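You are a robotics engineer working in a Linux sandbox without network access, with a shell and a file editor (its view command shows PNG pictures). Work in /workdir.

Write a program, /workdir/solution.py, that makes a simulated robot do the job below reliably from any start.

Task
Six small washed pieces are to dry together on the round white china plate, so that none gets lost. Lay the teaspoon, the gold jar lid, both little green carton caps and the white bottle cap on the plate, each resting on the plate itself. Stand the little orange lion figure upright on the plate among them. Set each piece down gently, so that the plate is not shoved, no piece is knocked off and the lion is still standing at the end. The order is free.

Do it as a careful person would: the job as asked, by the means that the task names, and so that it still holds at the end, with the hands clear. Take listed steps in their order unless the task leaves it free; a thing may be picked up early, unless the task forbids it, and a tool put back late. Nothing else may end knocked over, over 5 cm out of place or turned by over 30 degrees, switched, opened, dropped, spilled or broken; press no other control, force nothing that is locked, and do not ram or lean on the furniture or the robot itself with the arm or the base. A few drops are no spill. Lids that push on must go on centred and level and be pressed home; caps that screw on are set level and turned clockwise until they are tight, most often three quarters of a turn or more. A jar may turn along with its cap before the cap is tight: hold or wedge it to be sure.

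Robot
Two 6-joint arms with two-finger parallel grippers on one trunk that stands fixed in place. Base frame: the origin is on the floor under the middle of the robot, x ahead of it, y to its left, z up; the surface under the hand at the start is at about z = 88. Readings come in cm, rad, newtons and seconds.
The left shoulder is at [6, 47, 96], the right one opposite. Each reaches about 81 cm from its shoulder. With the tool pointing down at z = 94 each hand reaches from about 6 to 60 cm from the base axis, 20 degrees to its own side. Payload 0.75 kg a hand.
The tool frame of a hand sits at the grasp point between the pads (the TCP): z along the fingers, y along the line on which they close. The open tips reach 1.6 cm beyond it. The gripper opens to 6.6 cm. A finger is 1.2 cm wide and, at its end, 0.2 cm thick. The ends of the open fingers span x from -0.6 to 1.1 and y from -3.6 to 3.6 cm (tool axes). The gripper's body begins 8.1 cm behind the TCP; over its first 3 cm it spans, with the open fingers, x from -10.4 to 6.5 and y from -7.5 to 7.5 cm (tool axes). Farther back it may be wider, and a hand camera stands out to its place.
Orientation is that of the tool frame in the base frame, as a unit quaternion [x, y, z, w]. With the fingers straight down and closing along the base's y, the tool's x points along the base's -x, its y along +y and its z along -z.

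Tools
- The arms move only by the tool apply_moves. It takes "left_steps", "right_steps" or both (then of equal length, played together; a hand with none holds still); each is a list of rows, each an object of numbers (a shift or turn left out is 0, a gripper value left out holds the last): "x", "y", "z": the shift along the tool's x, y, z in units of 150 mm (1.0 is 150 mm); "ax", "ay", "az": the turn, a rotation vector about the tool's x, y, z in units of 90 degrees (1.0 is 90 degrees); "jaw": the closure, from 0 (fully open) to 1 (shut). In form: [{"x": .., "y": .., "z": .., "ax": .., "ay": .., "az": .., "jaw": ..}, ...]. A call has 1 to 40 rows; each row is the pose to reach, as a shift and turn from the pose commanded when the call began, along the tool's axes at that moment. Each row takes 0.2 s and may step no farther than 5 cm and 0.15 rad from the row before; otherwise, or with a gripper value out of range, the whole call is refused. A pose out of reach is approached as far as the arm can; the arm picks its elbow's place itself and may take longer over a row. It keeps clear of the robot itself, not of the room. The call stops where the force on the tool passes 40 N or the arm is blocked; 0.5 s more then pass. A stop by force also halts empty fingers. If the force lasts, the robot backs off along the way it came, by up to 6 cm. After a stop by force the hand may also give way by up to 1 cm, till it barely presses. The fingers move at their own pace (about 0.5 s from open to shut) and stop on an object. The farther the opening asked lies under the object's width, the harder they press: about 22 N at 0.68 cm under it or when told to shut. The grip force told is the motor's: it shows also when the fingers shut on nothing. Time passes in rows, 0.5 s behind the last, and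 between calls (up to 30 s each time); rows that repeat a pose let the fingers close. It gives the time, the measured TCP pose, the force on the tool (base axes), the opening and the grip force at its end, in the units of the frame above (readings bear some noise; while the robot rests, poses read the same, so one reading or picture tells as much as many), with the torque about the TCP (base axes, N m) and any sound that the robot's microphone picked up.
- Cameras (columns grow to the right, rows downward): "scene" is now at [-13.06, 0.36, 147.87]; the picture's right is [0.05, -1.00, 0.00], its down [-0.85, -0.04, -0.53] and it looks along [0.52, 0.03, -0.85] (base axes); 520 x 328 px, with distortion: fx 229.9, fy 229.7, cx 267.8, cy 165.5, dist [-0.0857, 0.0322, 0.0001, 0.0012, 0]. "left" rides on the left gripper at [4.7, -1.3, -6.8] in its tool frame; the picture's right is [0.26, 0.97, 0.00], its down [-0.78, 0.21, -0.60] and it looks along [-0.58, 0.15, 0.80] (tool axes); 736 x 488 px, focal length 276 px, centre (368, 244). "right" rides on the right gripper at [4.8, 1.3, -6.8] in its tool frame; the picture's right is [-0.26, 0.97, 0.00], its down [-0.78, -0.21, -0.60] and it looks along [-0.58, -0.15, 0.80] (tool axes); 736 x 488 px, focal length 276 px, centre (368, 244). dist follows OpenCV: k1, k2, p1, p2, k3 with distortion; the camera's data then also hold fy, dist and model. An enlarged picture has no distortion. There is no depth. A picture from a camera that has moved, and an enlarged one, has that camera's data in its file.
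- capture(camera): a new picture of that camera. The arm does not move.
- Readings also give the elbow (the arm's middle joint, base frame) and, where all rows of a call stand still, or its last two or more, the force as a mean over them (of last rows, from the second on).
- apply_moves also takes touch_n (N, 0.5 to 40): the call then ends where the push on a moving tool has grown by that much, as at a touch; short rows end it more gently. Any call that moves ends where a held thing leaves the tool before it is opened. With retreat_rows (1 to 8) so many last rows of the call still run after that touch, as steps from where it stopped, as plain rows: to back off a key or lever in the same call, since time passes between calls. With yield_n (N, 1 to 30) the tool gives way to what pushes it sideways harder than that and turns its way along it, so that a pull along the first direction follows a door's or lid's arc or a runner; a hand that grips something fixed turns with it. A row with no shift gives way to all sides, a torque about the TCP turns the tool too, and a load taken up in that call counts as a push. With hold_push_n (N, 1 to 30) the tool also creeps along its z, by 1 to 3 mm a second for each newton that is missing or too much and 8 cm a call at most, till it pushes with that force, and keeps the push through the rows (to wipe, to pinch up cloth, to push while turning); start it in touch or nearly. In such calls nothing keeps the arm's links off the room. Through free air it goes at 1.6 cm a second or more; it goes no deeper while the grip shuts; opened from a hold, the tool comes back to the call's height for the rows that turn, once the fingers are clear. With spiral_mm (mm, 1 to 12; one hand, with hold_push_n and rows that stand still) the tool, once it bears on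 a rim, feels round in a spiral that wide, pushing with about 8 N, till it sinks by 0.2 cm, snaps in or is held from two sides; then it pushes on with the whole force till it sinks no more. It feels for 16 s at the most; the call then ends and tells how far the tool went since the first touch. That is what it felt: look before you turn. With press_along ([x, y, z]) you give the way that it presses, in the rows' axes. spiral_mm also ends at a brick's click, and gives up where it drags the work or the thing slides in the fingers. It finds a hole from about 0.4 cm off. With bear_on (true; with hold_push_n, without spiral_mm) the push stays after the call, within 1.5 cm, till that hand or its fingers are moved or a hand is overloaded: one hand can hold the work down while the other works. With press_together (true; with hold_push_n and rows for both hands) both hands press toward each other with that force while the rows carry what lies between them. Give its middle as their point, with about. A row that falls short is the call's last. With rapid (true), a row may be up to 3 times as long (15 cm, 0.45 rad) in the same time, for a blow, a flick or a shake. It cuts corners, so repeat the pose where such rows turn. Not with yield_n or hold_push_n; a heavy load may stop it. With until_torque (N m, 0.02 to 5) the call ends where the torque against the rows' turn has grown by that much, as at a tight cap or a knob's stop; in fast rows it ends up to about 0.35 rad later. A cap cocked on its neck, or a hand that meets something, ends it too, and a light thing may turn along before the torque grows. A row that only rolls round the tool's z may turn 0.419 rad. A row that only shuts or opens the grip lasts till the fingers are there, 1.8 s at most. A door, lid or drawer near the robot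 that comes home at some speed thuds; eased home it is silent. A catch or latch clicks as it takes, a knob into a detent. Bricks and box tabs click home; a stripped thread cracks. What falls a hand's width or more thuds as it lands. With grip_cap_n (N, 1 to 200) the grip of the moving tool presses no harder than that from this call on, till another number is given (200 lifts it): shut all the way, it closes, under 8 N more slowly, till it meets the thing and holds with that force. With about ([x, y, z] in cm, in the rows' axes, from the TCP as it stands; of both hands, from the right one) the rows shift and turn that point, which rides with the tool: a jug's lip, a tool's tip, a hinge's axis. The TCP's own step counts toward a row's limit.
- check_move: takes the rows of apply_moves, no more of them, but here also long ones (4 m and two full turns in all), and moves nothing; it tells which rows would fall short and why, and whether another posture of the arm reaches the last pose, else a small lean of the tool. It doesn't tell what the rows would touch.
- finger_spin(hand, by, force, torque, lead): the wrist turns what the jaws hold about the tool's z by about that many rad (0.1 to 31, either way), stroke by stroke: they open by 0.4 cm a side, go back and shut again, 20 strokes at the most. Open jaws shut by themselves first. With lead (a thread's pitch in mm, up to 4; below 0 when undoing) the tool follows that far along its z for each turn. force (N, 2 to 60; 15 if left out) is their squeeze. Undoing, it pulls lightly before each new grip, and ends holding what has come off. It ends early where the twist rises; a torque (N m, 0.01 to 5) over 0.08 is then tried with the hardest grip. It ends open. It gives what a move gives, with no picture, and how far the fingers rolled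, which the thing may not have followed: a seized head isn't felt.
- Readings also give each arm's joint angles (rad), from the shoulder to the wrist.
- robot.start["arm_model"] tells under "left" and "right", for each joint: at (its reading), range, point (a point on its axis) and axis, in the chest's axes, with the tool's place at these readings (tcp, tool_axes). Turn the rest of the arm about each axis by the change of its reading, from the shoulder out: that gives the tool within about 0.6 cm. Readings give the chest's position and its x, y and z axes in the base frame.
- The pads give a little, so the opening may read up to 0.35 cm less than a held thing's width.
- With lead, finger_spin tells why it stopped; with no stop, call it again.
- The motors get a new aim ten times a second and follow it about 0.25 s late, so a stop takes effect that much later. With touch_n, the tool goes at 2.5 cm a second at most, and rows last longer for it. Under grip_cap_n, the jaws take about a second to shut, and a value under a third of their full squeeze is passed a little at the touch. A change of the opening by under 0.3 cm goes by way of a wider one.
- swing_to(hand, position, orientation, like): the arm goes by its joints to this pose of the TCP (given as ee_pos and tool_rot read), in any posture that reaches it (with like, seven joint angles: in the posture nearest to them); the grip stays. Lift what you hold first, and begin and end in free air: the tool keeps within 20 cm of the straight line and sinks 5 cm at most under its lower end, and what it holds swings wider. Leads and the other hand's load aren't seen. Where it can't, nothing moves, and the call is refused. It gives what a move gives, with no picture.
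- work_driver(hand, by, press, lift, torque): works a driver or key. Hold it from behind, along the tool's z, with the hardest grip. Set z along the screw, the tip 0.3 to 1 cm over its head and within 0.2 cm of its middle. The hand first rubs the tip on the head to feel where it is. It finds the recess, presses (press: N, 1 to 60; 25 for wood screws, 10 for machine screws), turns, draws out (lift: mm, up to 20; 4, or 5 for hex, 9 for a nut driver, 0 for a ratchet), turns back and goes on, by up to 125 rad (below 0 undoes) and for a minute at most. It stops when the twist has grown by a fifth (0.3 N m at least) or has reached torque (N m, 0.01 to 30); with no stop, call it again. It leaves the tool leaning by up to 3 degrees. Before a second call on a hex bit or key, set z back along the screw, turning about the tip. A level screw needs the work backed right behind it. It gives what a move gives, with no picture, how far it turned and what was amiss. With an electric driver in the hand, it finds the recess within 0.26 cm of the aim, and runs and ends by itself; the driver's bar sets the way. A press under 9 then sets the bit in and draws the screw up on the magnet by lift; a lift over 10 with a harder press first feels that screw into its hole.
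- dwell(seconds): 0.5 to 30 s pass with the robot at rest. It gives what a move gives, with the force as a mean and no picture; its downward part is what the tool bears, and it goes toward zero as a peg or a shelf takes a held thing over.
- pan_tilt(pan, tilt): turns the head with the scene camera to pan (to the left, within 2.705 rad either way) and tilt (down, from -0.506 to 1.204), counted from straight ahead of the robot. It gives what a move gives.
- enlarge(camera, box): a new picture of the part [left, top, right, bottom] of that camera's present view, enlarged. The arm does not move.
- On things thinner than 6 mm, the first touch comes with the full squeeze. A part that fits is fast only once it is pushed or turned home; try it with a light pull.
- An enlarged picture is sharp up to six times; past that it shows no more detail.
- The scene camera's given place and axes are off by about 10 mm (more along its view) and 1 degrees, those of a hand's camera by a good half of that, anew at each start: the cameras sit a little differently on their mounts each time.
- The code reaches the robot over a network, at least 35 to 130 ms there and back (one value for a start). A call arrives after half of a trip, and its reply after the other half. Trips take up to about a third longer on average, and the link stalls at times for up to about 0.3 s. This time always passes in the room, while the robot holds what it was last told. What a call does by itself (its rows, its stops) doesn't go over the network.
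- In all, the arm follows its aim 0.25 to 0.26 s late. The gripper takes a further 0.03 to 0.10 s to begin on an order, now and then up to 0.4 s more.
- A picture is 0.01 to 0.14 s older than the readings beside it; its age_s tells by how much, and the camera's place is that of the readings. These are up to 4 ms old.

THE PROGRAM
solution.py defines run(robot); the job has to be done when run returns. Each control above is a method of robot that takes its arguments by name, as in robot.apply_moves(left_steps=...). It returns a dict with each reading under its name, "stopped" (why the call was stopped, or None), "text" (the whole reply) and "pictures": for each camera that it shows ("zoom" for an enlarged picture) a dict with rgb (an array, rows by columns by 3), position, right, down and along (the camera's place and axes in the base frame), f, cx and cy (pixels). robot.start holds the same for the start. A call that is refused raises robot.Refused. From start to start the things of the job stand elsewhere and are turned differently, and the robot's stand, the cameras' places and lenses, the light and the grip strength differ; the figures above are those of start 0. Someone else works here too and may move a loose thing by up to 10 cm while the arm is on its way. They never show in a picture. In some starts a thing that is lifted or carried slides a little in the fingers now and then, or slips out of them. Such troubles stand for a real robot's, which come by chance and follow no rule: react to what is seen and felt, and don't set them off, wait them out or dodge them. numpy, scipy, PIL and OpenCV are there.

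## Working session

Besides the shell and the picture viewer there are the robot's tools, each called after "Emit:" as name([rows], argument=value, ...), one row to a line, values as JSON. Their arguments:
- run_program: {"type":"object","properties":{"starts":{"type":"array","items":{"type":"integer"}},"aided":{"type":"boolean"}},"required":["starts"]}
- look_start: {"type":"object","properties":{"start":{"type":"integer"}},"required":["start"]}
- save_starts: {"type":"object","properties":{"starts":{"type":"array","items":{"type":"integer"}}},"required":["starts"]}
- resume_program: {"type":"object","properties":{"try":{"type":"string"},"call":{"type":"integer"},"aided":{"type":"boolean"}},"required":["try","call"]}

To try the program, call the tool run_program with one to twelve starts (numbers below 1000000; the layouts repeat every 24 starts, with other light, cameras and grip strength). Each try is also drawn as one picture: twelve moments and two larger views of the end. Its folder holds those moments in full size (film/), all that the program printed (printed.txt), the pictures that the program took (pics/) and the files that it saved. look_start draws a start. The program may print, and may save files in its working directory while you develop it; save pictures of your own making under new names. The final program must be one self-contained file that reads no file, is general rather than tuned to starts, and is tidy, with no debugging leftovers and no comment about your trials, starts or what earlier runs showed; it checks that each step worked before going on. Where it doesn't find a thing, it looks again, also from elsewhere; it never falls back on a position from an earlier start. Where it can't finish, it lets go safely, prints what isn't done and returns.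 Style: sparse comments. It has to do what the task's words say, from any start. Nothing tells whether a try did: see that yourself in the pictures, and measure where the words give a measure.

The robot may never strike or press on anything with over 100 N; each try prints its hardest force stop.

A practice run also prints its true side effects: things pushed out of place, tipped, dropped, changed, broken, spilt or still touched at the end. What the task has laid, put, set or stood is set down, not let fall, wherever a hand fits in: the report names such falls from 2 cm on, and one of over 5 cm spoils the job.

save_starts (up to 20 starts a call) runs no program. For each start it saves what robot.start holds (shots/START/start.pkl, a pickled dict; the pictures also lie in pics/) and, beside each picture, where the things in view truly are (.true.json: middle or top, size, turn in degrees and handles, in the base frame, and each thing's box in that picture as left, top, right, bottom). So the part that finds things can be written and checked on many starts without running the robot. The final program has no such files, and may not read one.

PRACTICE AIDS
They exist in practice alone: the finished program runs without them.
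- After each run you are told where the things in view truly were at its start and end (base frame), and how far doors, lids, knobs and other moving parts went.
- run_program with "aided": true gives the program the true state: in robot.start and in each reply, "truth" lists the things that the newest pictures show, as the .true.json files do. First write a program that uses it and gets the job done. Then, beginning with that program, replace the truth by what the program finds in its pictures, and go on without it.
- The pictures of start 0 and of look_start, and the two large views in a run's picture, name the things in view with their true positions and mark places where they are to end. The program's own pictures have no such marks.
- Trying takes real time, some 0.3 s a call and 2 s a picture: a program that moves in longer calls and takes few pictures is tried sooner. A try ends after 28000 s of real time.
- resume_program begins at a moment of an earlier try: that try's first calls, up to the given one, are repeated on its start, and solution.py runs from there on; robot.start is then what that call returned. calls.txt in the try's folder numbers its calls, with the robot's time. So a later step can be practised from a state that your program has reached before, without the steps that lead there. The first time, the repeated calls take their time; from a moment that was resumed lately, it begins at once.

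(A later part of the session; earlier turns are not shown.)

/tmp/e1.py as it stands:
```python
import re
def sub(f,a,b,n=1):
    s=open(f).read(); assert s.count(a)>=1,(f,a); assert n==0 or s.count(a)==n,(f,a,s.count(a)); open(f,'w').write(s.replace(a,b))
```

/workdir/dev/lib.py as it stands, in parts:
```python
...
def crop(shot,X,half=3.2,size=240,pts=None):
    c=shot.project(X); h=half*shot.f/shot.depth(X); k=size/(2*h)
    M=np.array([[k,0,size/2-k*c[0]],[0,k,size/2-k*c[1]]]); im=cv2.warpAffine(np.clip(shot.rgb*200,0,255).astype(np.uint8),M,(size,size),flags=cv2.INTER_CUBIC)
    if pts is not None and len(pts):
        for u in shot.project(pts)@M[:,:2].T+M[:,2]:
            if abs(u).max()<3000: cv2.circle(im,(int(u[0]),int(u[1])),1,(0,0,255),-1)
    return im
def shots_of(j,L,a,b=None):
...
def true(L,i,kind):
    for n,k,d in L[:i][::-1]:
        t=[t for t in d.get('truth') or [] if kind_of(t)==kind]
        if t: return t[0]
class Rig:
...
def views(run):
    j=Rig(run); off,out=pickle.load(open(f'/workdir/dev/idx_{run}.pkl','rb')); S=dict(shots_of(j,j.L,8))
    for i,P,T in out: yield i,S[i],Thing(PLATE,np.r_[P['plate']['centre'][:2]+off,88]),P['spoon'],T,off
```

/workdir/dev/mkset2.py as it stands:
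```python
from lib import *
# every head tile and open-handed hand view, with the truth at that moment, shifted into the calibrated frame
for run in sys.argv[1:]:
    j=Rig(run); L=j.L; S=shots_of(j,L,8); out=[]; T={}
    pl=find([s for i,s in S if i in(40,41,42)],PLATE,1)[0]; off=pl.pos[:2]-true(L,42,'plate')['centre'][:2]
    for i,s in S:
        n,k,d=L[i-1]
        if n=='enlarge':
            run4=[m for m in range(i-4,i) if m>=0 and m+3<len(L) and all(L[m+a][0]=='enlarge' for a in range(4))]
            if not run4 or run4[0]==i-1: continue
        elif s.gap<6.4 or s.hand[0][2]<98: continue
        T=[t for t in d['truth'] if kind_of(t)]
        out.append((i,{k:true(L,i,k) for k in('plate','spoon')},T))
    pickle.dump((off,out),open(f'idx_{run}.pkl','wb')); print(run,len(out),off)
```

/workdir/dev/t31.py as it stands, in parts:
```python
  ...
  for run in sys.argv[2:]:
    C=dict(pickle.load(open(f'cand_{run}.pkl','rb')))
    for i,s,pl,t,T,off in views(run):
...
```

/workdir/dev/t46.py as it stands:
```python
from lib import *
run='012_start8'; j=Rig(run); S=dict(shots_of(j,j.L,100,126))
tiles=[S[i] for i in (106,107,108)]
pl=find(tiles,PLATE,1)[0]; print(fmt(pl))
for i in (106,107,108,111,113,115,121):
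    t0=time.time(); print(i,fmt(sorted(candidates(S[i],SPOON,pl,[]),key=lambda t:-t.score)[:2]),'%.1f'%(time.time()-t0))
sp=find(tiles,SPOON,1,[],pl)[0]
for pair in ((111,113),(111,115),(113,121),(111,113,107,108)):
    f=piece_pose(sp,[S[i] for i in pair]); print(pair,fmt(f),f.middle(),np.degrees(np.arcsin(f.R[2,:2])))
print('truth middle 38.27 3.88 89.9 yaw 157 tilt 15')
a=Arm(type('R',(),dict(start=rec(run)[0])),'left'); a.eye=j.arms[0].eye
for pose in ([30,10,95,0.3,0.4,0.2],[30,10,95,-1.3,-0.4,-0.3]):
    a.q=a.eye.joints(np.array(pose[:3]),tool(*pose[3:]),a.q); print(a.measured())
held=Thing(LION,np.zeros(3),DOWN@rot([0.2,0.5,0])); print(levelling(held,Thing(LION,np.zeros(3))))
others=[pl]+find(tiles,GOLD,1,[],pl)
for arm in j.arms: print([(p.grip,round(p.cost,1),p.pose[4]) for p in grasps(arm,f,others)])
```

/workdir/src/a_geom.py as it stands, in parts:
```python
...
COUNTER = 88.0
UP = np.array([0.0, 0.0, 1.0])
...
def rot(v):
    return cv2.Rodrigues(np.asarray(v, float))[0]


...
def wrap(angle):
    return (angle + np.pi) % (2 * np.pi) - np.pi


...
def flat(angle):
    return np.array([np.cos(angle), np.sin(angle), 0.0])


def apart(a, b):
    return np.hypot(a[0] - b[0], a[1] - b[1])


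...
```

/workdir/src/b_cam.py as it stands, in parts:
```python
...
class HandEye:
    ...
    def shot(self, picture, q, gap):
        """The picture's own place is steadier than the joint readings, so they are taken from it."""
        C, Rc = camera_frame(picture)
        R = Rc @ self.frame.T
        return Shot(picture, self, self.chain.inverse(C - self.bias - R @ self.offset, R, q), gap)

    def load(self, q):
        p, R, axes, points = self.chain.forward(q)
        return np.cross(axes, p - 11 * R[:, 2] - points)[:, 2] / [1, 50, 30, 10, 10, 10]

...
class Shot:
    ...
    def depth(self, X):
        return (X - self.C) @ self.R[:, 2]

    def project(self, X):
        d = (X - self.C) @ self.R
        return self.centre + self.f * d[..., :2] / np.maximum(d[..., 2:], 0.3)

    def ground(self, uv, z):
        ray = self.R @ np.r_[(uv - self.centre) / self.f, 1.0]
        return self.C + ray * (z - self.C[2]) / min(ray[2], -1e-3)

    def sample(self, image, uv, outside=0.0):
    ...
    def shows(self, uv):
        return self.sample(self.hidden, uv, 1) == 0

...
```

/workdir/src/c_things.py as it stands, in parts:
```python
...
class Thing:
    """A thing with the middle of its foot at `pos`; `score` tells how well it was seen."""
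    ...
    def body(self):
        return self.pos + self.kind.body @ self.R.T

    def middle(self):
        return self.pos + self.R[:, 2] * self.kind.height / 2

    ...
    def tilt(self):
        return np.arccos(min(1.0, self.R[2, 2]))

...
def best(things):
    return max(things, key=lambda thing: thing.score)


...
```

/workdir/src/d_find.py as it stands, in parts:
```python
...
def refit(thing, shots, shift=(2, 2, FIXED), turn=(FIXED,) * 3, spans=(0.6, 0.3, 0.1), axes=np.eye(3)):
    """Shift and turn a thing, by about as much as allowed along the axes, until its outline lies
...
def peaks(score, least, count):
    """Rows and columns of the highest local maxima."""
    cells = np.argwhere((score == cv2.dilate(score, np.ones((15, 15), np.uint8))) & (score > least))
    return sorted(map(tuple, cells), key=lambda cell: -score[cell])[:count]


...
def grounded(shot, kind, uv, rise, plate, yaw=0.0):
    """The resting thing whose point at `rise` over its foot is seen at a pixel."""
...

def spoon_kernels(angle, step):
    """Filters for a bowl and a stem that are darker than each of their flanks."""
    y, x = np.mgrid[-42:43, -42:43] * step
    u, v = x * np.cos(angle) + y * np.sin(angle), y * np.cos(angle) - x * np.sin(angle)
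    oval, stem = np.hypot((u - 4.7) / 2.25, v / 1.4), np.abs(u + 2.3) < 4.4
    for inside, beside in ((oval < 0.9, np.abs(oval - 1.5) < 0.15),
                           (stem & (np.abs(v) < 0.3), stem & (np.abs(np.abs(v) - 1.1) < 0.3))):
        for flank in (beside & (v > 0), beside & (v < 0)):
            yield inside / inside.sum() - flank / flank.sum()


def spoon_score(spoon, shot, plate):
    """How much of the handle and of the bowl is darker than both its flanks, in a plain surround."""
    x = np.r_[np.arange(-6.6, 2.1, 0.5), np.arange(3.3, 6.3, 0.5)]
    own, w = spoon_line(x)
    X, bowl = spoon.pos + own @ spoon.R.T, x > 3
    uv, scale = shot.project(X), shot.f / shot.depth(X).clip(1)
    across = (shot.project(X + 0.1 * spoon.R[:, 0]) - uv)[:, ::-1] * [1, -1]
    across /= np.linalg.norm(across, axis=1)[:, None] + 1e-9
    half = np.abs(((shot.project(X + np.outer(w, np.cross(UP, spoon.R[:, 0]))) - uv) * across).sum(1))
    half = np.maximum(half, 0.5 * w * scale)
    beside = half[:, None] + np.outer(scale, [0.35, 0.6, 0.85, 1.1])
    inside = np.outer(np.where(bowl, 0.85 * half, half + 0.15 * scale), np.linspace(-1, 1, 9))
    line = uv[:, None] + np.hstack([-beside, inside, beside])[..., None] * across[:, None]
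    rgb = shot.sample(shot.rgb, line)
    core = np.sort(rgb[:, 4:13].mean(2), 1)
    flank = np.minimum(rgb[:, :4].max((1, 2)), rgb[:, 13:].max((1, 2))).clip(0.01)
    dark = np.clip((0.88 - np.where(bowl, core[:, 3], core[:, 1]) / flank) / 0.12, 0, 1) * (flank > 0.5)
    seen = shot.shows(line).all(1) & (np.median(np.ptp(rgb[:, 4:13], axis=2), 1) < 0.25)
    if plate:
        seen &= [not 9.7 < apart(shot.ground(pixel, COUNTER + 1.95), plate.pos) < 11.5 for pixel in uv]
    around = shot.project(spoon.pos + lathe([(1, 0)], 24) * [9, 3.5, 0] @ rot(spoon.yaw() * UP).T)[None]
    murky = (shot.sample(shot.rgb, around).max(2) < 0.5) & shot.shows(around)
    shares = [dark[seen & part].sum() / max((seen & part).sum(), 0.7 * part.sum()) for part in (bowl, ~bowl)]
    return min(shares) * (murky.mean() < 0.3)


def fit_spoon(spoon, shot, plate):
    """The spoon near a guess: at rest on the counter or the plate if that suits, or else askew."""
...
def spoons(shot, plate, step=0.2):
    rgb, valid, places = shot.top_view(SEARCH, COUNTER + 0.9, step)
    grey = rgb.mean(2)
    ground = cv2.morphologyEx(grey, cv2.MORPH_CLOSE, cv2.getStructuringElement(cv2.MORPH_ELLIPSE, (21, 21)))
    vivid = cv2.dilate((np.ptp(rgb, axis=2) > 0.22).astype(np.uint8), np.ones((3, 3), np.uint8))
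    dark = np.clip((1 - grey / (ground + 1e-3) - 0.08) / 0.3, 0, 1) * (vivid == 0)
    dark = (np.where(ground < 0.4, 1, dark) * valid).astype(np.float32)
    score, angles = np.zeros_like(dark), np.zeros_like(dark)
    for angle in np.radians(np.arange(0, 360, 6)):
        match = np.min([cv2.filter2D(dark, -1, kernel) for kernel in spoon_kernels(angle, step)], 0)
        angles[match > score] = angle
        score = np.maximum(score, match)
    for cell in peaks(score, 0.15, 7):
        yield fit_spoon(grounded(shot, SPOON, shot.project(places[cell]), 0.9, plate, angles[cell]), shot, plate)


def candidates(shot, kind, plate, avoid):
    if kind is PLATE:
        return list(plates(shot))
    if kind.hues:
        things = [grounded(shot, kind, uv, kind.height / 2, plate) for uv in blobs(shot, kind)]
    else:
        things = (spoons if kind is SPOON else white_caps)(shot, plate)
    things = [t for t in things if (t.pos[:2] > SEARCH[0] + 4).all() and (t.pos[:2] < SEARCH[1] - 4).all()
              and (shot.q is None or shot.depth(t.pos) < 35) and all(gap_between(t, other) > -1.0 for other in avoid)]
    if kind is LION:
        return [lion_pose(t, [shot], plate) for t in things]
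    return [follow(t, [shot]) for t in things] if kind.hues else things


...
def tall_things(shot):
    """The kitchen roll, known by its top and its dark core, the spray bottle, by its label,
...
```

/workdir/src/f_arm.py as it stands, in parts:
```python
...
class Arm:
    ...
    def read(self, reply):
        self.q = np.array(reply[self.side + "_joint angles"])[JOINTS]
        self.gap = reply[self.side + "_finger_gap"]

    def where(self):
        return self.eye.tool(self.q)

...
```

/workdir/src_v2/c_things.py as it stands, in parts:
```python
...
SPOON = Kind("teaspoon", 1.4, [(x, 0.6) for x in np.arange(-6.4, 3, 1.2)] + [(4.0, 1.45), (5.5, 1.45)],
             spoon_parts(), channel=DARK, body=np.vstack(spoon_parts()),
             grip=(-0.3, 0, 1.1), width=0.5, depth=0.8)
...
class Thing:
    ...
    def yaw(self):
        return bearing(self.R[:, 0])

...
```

View /workdir/m1.png

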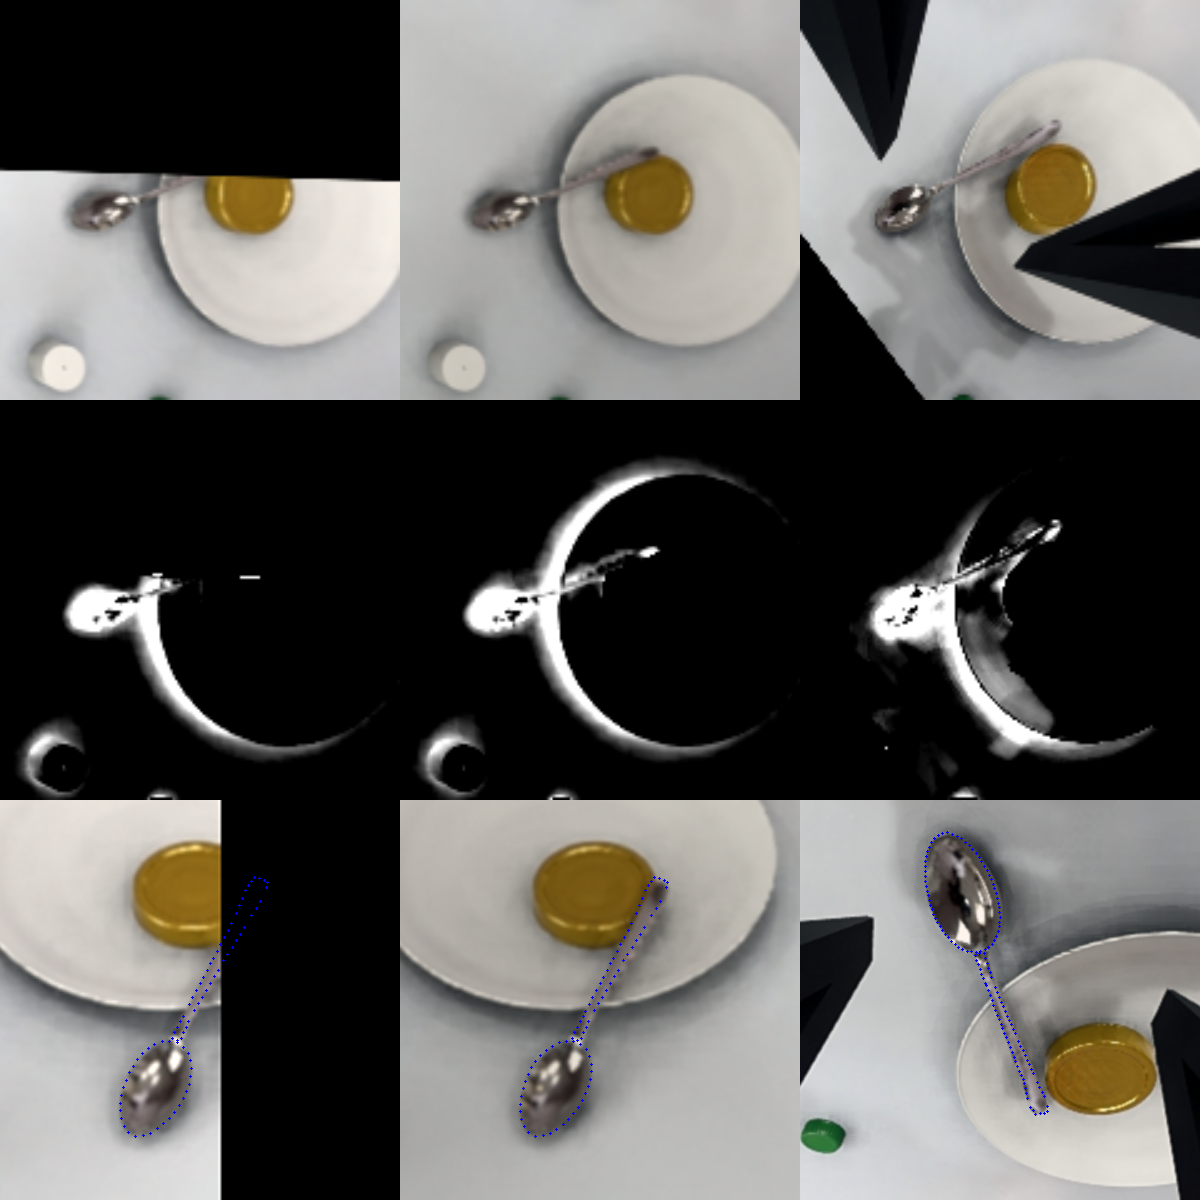

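```bash
cd /workdir/src; cat > /tmp/e3.py <<'E'
exec(open('/tmp/e1.py').read())
f='d_find.py'
s=open(f).read()
a=s.index('def spoon_kernels('); b=s.index('def spoon_score(')
s=s[:a]+'''def spoon_kernels(angle, step):
    """Filters, about the bowl's middle, for a bowl and a stem that are darker than each of their flanks."""
    y, x = np.mgrid[-60:61, -60:61] * step
    u, v = x * np.cos(angle) + y * np.sin(angle), y * np.cos(angle) - x * np.sin(angle)
    oval, stem = np.hypot(u / 2.25, v / 1.4), np.abs(u + 7.0) < 4.4
    for inside, beside in ((oval < 0.9, np.abs(oval - 1.5) < 0.15),
                           (stem & (np.abs(v) < 0.3), stem & (np.abs(np.abs(v) - 1.1) < 0.3))):
        for flank in (beside & (v > 0), beside & (v < 0)):
            yield inside / inside.sum() - flank / flank.sum()


def rim_shadow(shot, uv, plate):
    """Which pixels lie in the shade around the plate."""
    if plate is None:
        return np.zeros(uv.shape[:-1], bool)
    r = np.linalg.norm(shot.ground(uv, COUNTER + 1.95)[..., :2] - plate.pos[:2], axis=-1)
    return (r > 9.7) & (r < 11.5)


'''+s[b:]
a=s.index('    dark = (np.where(ground < 0.4, 1, dark)'); b=s.index('def candidates(')
s=s[:a]+'''    dark = (np.where(ground < 0.4, 1, dark) * valid).astype(np.float32)
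    faint = (np.minimum(2 * dark, 1) * ~rim_shadow(shot, shot.project(places), plate)).astype(np.float32)
    angles = np.radians(np.arange(0, 360, 5))
    match = np.array([np.min([cv2.filter2D(image, -1, kernel) for image, kernel
                              in zip((dark, dark, faint, faint), spoon_kernels(angle, step))], 0) for angle in angles])
    for cell in peaks(match.max(0), 0.15, 6):
        fan = match[:, cell[0], cell[1]]
        for angle in angles[(fan >= np.roll(fan, 1)) & (fan > np.roll(fan, -1)) & (fan > 0.6 * fan.max())][:3]:
            uv = shot.project(places[cell] - 4.7 * flat(angle))
            yield fit_spoon(grounded(shot, SPOON, uv, 0.9, plate, angle), shot, plate)


'''+s[b:]
open(f,'w').write(s)
sub(f,'''    seen = shot.shows(line).all(1) & (np.median(np.ptp(rgb[:, 4:13], axis=2), 1) < 0.25)
    if plate:
        seen &= [not 9.7 < apart(shot.ground(pixel, COUNTER + 1.95), plate.pos) < 11.5 for pixel in uv]
''','''    seen = shot.shows(line).all(1) & (np.median(np.ptp(rgb[:, 4:13], axis=2), 1) < 0.25) & ~rim_shadow(shot, uv, plate)
''')
sub('b_cam.py','''        ray = self.R @ np.r_[(uv - self.centre) / self.f, 1.0]
        return self.C + ray * (z - self.C[2]) / min(ray[2], -1e-3)
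''','''        ray = (uv - self.centre) / self.f @ self.R.T[:2] + self.R[:, 2]
        return self.C + ray * (z - self.C[2]) / np.minimum(ray[..., 2:], -1e-3)
''')
E
python /tmp/e3.py; cd ../dev; export OMP_NUM_THREADS=1 OPENBLAS_NUM_THREADS=1; python t46.py; cat t32.py
```

```text
<plate 47.66,5.59,88.00 yaw0 tilt0 s1.00>
106 [<teasp 36.92,4.55,88.86 yaw164 tilt10 s0.28> <teasp 37.50,1.55,88.00 yaw128 tilt0 s0.00>] 3.2
107 [<teasp 24.67,17.24,88.00 yaw166 tilt0 s0.13> <teasp 36.92,8.60,88.92 yaw-129 tilt10 s0.00>] 2.8
108 [<teasp 37.62,3.64,88.93 yaw156 tilt10 s0.41> <teasp 62.16,-14.29,88.00 yaw-85 tilt0 s0.21>] 2.5
111 [<teasp 38.61,3.65,88.87 yaw150 tilt10 s0.57> <teasp 44.04,1.27,89.34 yaw156 tilt2 s0.21>] 2.8
113 [<teasp 37.66,4.08,88.86 yaw153 tilt10 s0.33> <teasp 37.20,8.42,88.86 yaw-155 tilt10 s0.02>] 2.9
115 [<teasp 39.63,3.34,88.76 yaw146 tilt0 s0.38> <teasp 40.12,6.45,88.74 yaw-172 tilt1 s0.17>] 2.9
121 [<teasp 42.89,2.02,89.32 yaw159 tilt6 s0.22>] 2.7
from lib import *
K=dict(gold=GOLD,spoon=SPOON,green=GREEN,white=WHITE,lion=LION)
for run in sys.argv[1:]:
    res={k:[[],[]] for k in K}; tr=[]
    j=Rig(run); ov=dict(shots_of(j,j.L,38,39))[39]; tall=tall_things(ov); print(run,fmt(tall),true(j.L,200,'bottle')['centre'])
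    for i,s,pl,t,T,off in views(run):
        for k in ('spoon','white','green','gold'):
            for c in candidates(s,K[k],pl,tall):
                TT=[u for u in T if kind_of(u)==k]+([t] if k=='spoon' else [])
                e=min([apart(c.middle(),u['centre'][:2]+off) for u in TT]+[99])
                if e>2 and c.score>0.45: res[k][1].append((i,round(float(c.score),2),np.round(c.pos[:2]).tolist()))
        c=resting(Thing(SPOON,np.r_[t['centre'][:2]+off+[0.4,-0.3],88],rot(UP*np.radians(t['yaw']+3))),pl)
        if s.q is None: tr.append((i,fit_spoon(c,s,pl).score))
    print('  tracked',np.array([max(v for i,v in tr[k:k+3]) for k in range(0,len(tr),3)]))
    for k in K:
        if res[k][1]: print('  false',k,res[k][1])Traceback (most recent call last):
  File "/workdir/dev/t46.py", line 7, in <module>
    sp=find(tiles,SPOON,1,[],pl)[0]
       ~~~~~~~~~~~~~~~~~~~~~~~~~^^^
IndexError: list index out of range
```

```bash
cd /workdir/dev; export OMP_NUM_THREADS=1 OPENBLAS_NUM_THREADS=1; python mkset2.py 012_start8 012_start11 012_start10 012_start3 012_start2 012_start9; cat > mk4.py <<'E'
from lib import *
for run in sys.argv[1:]:
    j=Rig(run); ov=dict(shots_of(j,j.L,38,39))[39]; tall=tall_things(ov); out={}
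    for i,s,pl,t,T,off in views(run):
        if run=='012_start8' and i>215: break
        out[i]=[(c.pos,c.R,c.score) for c in candidates(s,SPOON,pl,tall)]
    pickle.dump(out,open(f'cand_{run}.pkl','wb'))
E
time (python mk4.py 012_start8 011_start9 012_start3 & python mk4.py 012_start11 012_start10 011_start22 011_start0; wait)
cat > t48.py <<'E'
from lib import *
def inview(shot,t):
    X=t.body(); return shot.shows(shot.project(X)[None]).mean()>0.6 and (shot.q is None or shot.depth(t.pos)<35)
def joint(t,shots):
    shots=[s for s in shots if inview(s,t)]
    if not any(s.q is not None for s in shots) or len(shots)<2: return None
    f=best(refit(replace(t,pos=t.pos+rise*UP),shots,(1,1,0.5),(0.1,0.3,0.3),(0.9,0.5,0.3,0.3),rot(t.yaw()*UP)) for rise in (0,0.8))
    return f,[round(float(spoon_score(f,s,pl)),2) for s in shots]
for run in sys.argv[1:]:
    C=pickle.load(open(f'cand_{run}.pkl','rb')); V=[v for v in views(run) if v[0] in C]; tl=[v for v in V if v[1].q is None]
    groups=[tl[k:k+3] for k in range(0,len(tl),3)]
    tr=[];fa=[]
    for g in groups:
        t,off=g[-1][3],g[-1][5]; cs=[Thing(SPOON,*c) for v in g for c in C[v[0]]]
        e=[apart(c.middle(),t['centre'][:2]+off)<1.5 and abs(wrap(c.yaw()-np.radians(t['yaw'])))<0.3 for c in cs]
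        tr.append(max([c.score for c,k in zip(cs,e) if k]+[0])); fa.append(max([c.score for c,k in zip(cs,e) if not k]+[0]))
    print(run,'tiles true',np.array(tr),'false',np.array(fa))
    for i,s,pl,t,T,off in V:
        if s.q is None: continue
        g=groups[0] if i<42 else [g for g in groups if g[0][0]<i][-1]
        if apart(g[-1][3]['centre'],t['centre'])>0.2: continue
        cs=sorted([Thing(SPOON,*c) for k in [v[0] for v in g]+[i] for c in C[k]],key=lambda c:-c.score)[:3]
        for c in cs:
            r=joint(c,[v[1] for v in g]+[s]) if c.score>0.15 else None
            if r:
                f,ss=r; e=f.middle()-np.r_[t['centre'][:2]+off,t['centre'][2]]
                ok=np.linalg.norm(e)<1.5
                if not ok or f.score<0.75 or np.linalg.norm(e)>0.5: print('  ',i,'T' if ok else 'F','%.2f -> %.2f'%(c.score,f.score),e,'yaw %.0f tilt %.0f/%d'%(np.degrees(wrap(f.yaw()-np.radians(t['yaw']))),np.degrees(f.tilt()),t['tilt']),ss)
E
python t48.py 012_start8 011_start9 012_start3 012_start11 012_start10 011_start22 011_start0
```

```text
012_start8 95 [0.37 0.15]
012_start11 50 [-0.08  0.37]
012_start10 48 [-0.1  -0.26]
012_start3 35 [0.66 0.01]
012_start2 35 [0.06 0.13]
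012_start9 35 [ 0.37 -0.11]
Still running in the background as job /tmp/bash_jobs.1000/13e76f2c2b9b (pid 4466).
real	9m12.032s
user	15m31.403s
sys	0m16.021s
```

```bash
tail -n +7 /tmp/bash_jobs.1000/13e76f2c2b9b/stdout; cat /tmp/bash_jobs.1000/13e76f2c2b9b/stderr
```

```text
012_start8 tiles true [0.94 0.94 0.98 0.4  0.42 0.41] false [0.55 0.61 0.63 0.13 0.19 0.2 ]
   16 F 0.21 -> 0.14 [-10.61  47.06   0.19] yaw 38 tilt 2/0 [0.37, 0.19, 0.0]
   27 T 0.55 -> 0.40 [-0.56  0.85  0.06] yaw 176 tilt 7/0 [0.74, 0.56]
   33 F 0.21 -> 0.33 [32.25 17.04  0.75] yaw -119 tilt 6/0 [0.0, 0.02]
   35 T 0.55 -> 0.44 [-0.56  0.8   0.14] yaw 175 tilt 6/0 [0.79, 0.14]
   111 T 0.57 -> 0.61 [-0.04  0.09  0.26] yaw -1 tilt 17/15 [0.01, 0.82, 0.79]
   111 T 0.40 -> 0.58 [-0.29 -0.26 -0.43] yaw -3 tilt 16/15 [0.0, 0.27, 0.71]
   111 F 0.18 -> 0.30 [ 5.44 -2.15  0.3 ] yaw -0 tilt 7/15 [0.42, 0.39]
   113 T 0.40 -> 0.57 [-0.05 -0.32 -0.53] yaw -2 tilt 18/15 [0.0, 0.46, 0.36]
   113 T 0.33 -> 0.58 [-0.05  0.03  0.03] yaw -0 tilt 16/15 [0.0, 0.78, 0.51]
   115 F 0.37 -> 0.46 [ 1.38 -0.41 -0.42] yaw -11 tilt 15/15 [0.02, 0.2, 0.56]
   115 F 0.17 -> 0.33 [ 1.89  2.75 -0.2 ] yaw 28 tilt 8/15 [0.16, 0.14, 0.19]
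   121 F 0.22 -> 0.51 [ 4.97 -1.16  0.35] yaw 6 tilt 46/15 [0.24, 0.44]
   153 T 0.42 -> 0.58 [-0.08 -0.32 -0.54] yaw -2 tilt 17/15 [0.0, 0.44, 0.38]
   153 T 0.32 -> 0.52 [-0.33  0.08  0.12] yaw 0 tilt 21/15 [0.0, 0.79, 0.44]
   155 T 0.34 -> 0.42 [ 1.3  -0.32 -0.29] yaw -12 tilt 15/15 [0.0, 0.0, 0.48]
   157 F 0.19 -> 0.15 [-12.73  13.28  -1.33] yaw 11 tilt 5/15 [0.36, 0.0, 0.0]
   157 F 0.18 -> 0.24 [ 4.43 10.86 -1.48] yaw -147 tilt 3/15 [0.0, 0.0, 0.16]
   161 F 0.31 -> 0.47 [ 4.79 -1.33  0.35] yaw 10 tilt 9/15 [0.05, 0.22]
   192 T 0.41 -> 0.53 [-0.14 -0.27 -0.51] yaw -2 tilt 18/15 [0.0, 0.48, 0.36]
   192 T 0.39 -> 0.56 [-0.08  0.1   0.17] yaw 2 tilt 20/15 [0.0, 0.67, 0.52]
   194 T 0.40 -> 0.43 [ 1.34 -0.39 -0.32] yaw -12 tilt 15/15 [0.05, 0.24, 0.48]
   196 F 0.20 -> 0.15 [-12.74  12.99  -0.33] yaw 5 tilt 4/15 [0.31, 0.24, 0.0]
   196 F 0.17 -> 0.23 [ 4.3  10.77 -1.48] yaw -146 tilt 4/15 [0.0, 0.0, 0.16]
   200 F 0.45 -> 0.37 [ 4.44 -1.98 -0.28] yaw -32 tilt 46/15 [0.0, 0.0, 0.73]
   200 T 0.32 -> 0.55 [ 1.13 -0.16 -0.33] yaw 176 tilt 9/15 [0.34, 0.43]
011_start9 tiles true [1.   1.   1.   1.   0.71 0.71 0.72 0.69 0.79 0.88 0.81] false [0.75 0.72 0.7  0.84 0.77 0.6  0.75 0.63 0.6  0.58 0.54]
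   25 T 0.75 -> 0.50 [-0.23  0.01  0.22] yaw 179 tilt 8/0 [0.97, 0.94, 0.87]
   27 T 0.78 -> 0.59 [-0.47  0.23  0.05] yaw -3 tilt 19/0 [1.0, 1.0, 0.63]
   37 T 0.75 -> 0.39 [-0.17  0.02 -0.68] yaw 174 tilt 6/0 [0.73, 0.6, 0.0]
   190 T 0.69 -> 0.64 [-0.05  0.04  0.08] yaw -0 tilt 32/26 [0.48, 0.86, 0.8]
   190 T 0.63 -> 0.40 [ 0.13 -0.04 -0.54] yaw 178 tilt 19/26 [0.65, 0.75, 0.85]
   190 F 0.56 -> 0.47 [-0.32  1.5   0.39] yaw 178 tilt 30/26 [0.84, 0.95, 0.75]
   192 T 0.69 -> 0.60 [-0.85 -0.07  0.34] yaw 6 tilt 17/26 [0.48, 0.8, 0.78]
   192 T 0.63 -> 0.38 [-0.01  0.13  0.11] yaw -178 tilt 5/26 [0.67, 0.76, 0.24]
   192 T 0.62 -> 0.62 [-0.85 -0.08  0.3 ] yaw 5 tilt 13/26 [0.48, 0.85, 0.79]
   233 T 0.81 -> 0.52 [-0.04  0.27 -0.1 ] yaw 4 tilt 38/26 [0.71, 0.89, 0.81]
   233 F 0.66 -> 0.58 [-0.16  2.    0.27] yaw 8 tilt 9/26 [0.67, 0.67, 0.83]
   233 T 0.64 -> 0.59 [-0.54  0.07  0.04] yaw 3 tilt 9/26 [0.48, 0.86, 0.76]
012_start3 tiles true [1.   1.   1.   1.   1.   1.   0.94] false [0.78 0.75 0.78 0.87 0.86 0.77 0.68]
012_start11 tiles true [1.   1.   1.   0.93 0.93 0.93 0.93 0.93 0.88 0.88 0.88 0.84] false [0.88 0.79 0.73 0.45 0.46 0.43 0.48 0.3  0.22 0.19 0.33 0.4 ]
   25 T 1.00 -> 0.88 [ 0.45 -0.32 -0.28] yaw -0 tilt 2/0 [1.0, 1.0, 0.27]
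   25 T 1.00 -> 0.87 [ 0.44 -0.32 -0.28] yaw -0 tilt 2/0 [1.0, 1.0, 0.27]
   27 T 1.00 -> 0.84 [ 0.47 -0.38 -0.2 ] yaw -0 tilt 3/0 [1.0, 1.0, 0.9]
   27 T 1.00 -> 0.84 [ 0.48 -0.38 -0.19] yaw -0 tilt 3/0 [1.0, 1.0, 0.88]
   27 T 0.89 -> 0.84 [ 0.47 -0.38 -0.2 ] yaw -0 tilt 3/0 [1.0, 1.0, 0.9]
   35 T 1.00 -> 0.85 [ 0.39 -0.33 -0.05] yaw 0 tilt 1/0 [1.0, 1.0, 1.0]
   35 T 1.00 -> 0.85 [ 0.4  -0.34 -0.05] yaw 0 tilt 1/0 [1.0, 1.0, 1.0]
   35 T 0.88 -> 0.44 [ 0.01 -0.37  0.15] yaw -174 tilt 30/0 [0.94, 0.95, 0.0]
012_start10 tiles true [0.88 0.85 0.98 1.   0.98 1.   1.   0.97] false [0.64 0.72 0.82 0.79 0.81 0.83 0.82 0.84]
   25 T 0.88 -> 0.66 [-0.01 -0.03 -0.68] yaw 1 tilt 7/0 [1.0, 1.0, 0.0]
   25 T 0.80 -> 0.54 [-0.39  0.43  0.16] yaw -5 tilt 19/0 [0.77, 0.8, 0.0]
   25 T 0.64 -> 0.48 [-0.14 -0.03  0.18] yaw -176 tilt 14/0 [0.79, 0.55, 0.0]
   27 T 0.88 -> 0.48 [-0.15 -0.67 -0.19] yaw 2 tilt 11/0 [1.0, 1.0, 0.14]
   27 T 0.80 -> 0.66 [-0.21 -0.15  0.39] yaw 3 tilt 6/0 [0.83, 0.83, 0.21]
   27 T 0.79 -> 0.71 [ 0.07 -0.07 -0.09] yaw -0 tilt 3/0 [0.83, 0.87, 0.79]
   29 T 0.88 -> 0.63 [-0.13  0.08 -0.42] yaw -0 tilt 5/0 [1.0, 1.0, 0.79]
   29 T 0.80 -> 0.49 [-0.23  0.25 -0.41] yaw -3 tilt 3/0 [0.97, 0.96, 0.79]
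   31 T 0.64 -> 0.43 [ 0.18 -0.27  0.08] yaw 177 tilt 12/0 [0.81, 0.61, 0.48]
   35 T 0.88 -> 0.59 [-0.01 -0.24  0.06] yaw 1 tilt 1/0 [0.86, 0.89, 0.41]
   35 T 0.80 -> 0.75 [-0.04 -0.13  0.14] yaw 1 tilt 3/0 [0.79, 0.82, 0.44]
   116 T 0.79 -> 0.46 [ 0.02 -0.43 -0.03] yaw 178 tilt 10/31 [0.63, 1.0, 0.0]
   118 T 1.00 -> 0.63 [ 0.02 -0.04 -0.02] yaw -0 tilt 15/31 [0.95, 0.93]
   118 T 0.79 -> 0.51 [-0.17 -0.14 -0.2 ] yaw 180 tilt 11/31 [0.71, 1.0, 0.82]
   118 T 0.77 -> 0.49 [-0.1  -0.17 -0.2 ] yaw 180 tilt 7/31 [0.71, 0.99, 0.83]
   122 F 0.83 -> 0.47 [-29.31  23.54  -0.74] yaw 134 tilt 40/31 [0.0, 0.96]
   126 T 1.00 -> 0.58 [ 0.06 -0.05 -0.33] yaw -3 tilt 8/31 [1.0, 0.94]
   126 T 0.80 -> 0.73 [ 0.13 -0.05 -0.09] yaw -1 tilt 16/31 [0.95, 0.89]
   126 T 0.79 -> 0.41 [-1.1   0.4  -0.08] yaw -173 tilt 13/31 [0.95, 1.0, 0.0]
   159 T 0.98 -> 0.56 [-0.6  -0.17  0.27] yaw 0 tilt 8/31 [1.0, 0.91]
   159 T 0.81 -> 0.41 [-0.5  -0.25  0.16] yaw -178 tilt 8/31 [0.63, 0.94, 0.73]
011_start22 tiles true [1.   1.   1.   1.   0.98 1.   1.   1.   1.   1.   1.  ] false [0.6  0.45 0.49 0.48 0.58 0.84 0.9  0.8  0.83 0.79 0.62]
   18 T 1.00 -> 0.81 [-0.43  0.25  0.44] yaw -0 tilt 8/0 [1.0, 0.0]
   27 F 0.60 -> 0.51 [-1.59  2.2  -0.35] yaw -3 tilt 5/0 [0.48, 0.72, 0.08]
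   35 T 1.00 -> 0.73 [-0.1   0.07 -0.13] yaw -1 tilt 3/0 [1.0, 0.71]
   35 F 0.60 -> 0.58 [-1.18  1.9  -0.39] yaw 2 tilt 16/0 [0.21, 0.78, 0.5]
011_start0 tiles true [1.   1.   0.83 0.86 0.8  0.91 0.84] false [0.47 0.43 0.53 0.56 0.63 0.6  0.72]
   18 T 0.47 -> 0.36 [-0.05  0.27 -0.55] yaw 177 tilt 4/0 [0.62, 0.01]
   27 T 1.00 -> 0.68 [ 0.31 -0.16 -0.32] yaw -1 tilt 4/0 [1.0, 0.67]
   27 T 0.67 -> 0.64 [ 0.09  0.03 -0.42] yaw 0 tilt 5/0 [0.94, 0.73]
   27 T 0.47 -> 0.42 [0.29 0.17 0.14] yaw 176 tilt 22/0 [0.17, 0.3]
   35 T 0.64 -> 0.73 [ 0.34 -0.17 -0.04] yaw -1 tilt 1/0 [0.97, 0.86]
   35 T 0.51 -> 0.44 [0.04 0.19 0.22] yaw -178 tilt 5/0 [0.53, 0.35]
   187 T 0.84 -> 0.68 [ 0.06  0.16 -0.  ] yaw 0 tilt 3/0 [0.77, 0.48, 1.0]
   187 T 0.82 -> 0.67 [-0.37 -0.44  0.11] yaw 1 tilt 3/0 [0.74, 0.71, 0.94]
   187 T 0.72 -> 0.55 [-0.23  0.14  0.2 ] yaw 171 tilt 26/0 [0.74, 0.73, 0.46]

real	9m12.032s
user	15m31.403s
sys	0m16.021s
```

```bash
cd /workdir/dev; export OMP_NUM_THREADS=1 OPENBLAS_NUM_THREADS=1; cat > t49.py <<'E'
from lib import *
cols=[]
for run,idx in (('012_start8',(108,113)),('012_start10',(42,118)),('011_start9',(188,190)),('011_start0',(185,187)),('012_start3',(42,191)),('012_start11',(42,252))):
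    j=Rig(run); off,_=pickle.load(open(f'idx_{run}.pkl','rb')); S=dict(shots_of(j,j.L,38))
    for i in idx:
        t=true(j.L,i,'spoon'); X=np.r_[t['centre'][:2]+off,t['centre'][2]]
        if i not in S or S[i].q is None: i=min((k for k in S if abs(k-i)<3 and S[k].q is None),key=lambda k:np.abs(S[k].project(X)/S[k].size-.5).max())
        s=S[i]; a=crop(s,X,9,260); rgb=s.rgb
        lg=np.log(cv2.GaussianBlur(rgb,(0,0),1.0)+0.08); c=lg[...,0]-lg[...,1]
        s.rgb=np.dstack([0.6+4*c]*3); b=crop(s,X,9,260); s.rgb=rgb
        cols.append(np.vstack([a,b]))
cv2.imwrite('/workdir/m1.png',cv2.cvtColor(np.vstack([np.hstack(cols[:6]),np.hstack(cols[6:])]),cv2.COLOR_RGB2BGR))
E
python t49.py
```

```text
(no output)
```

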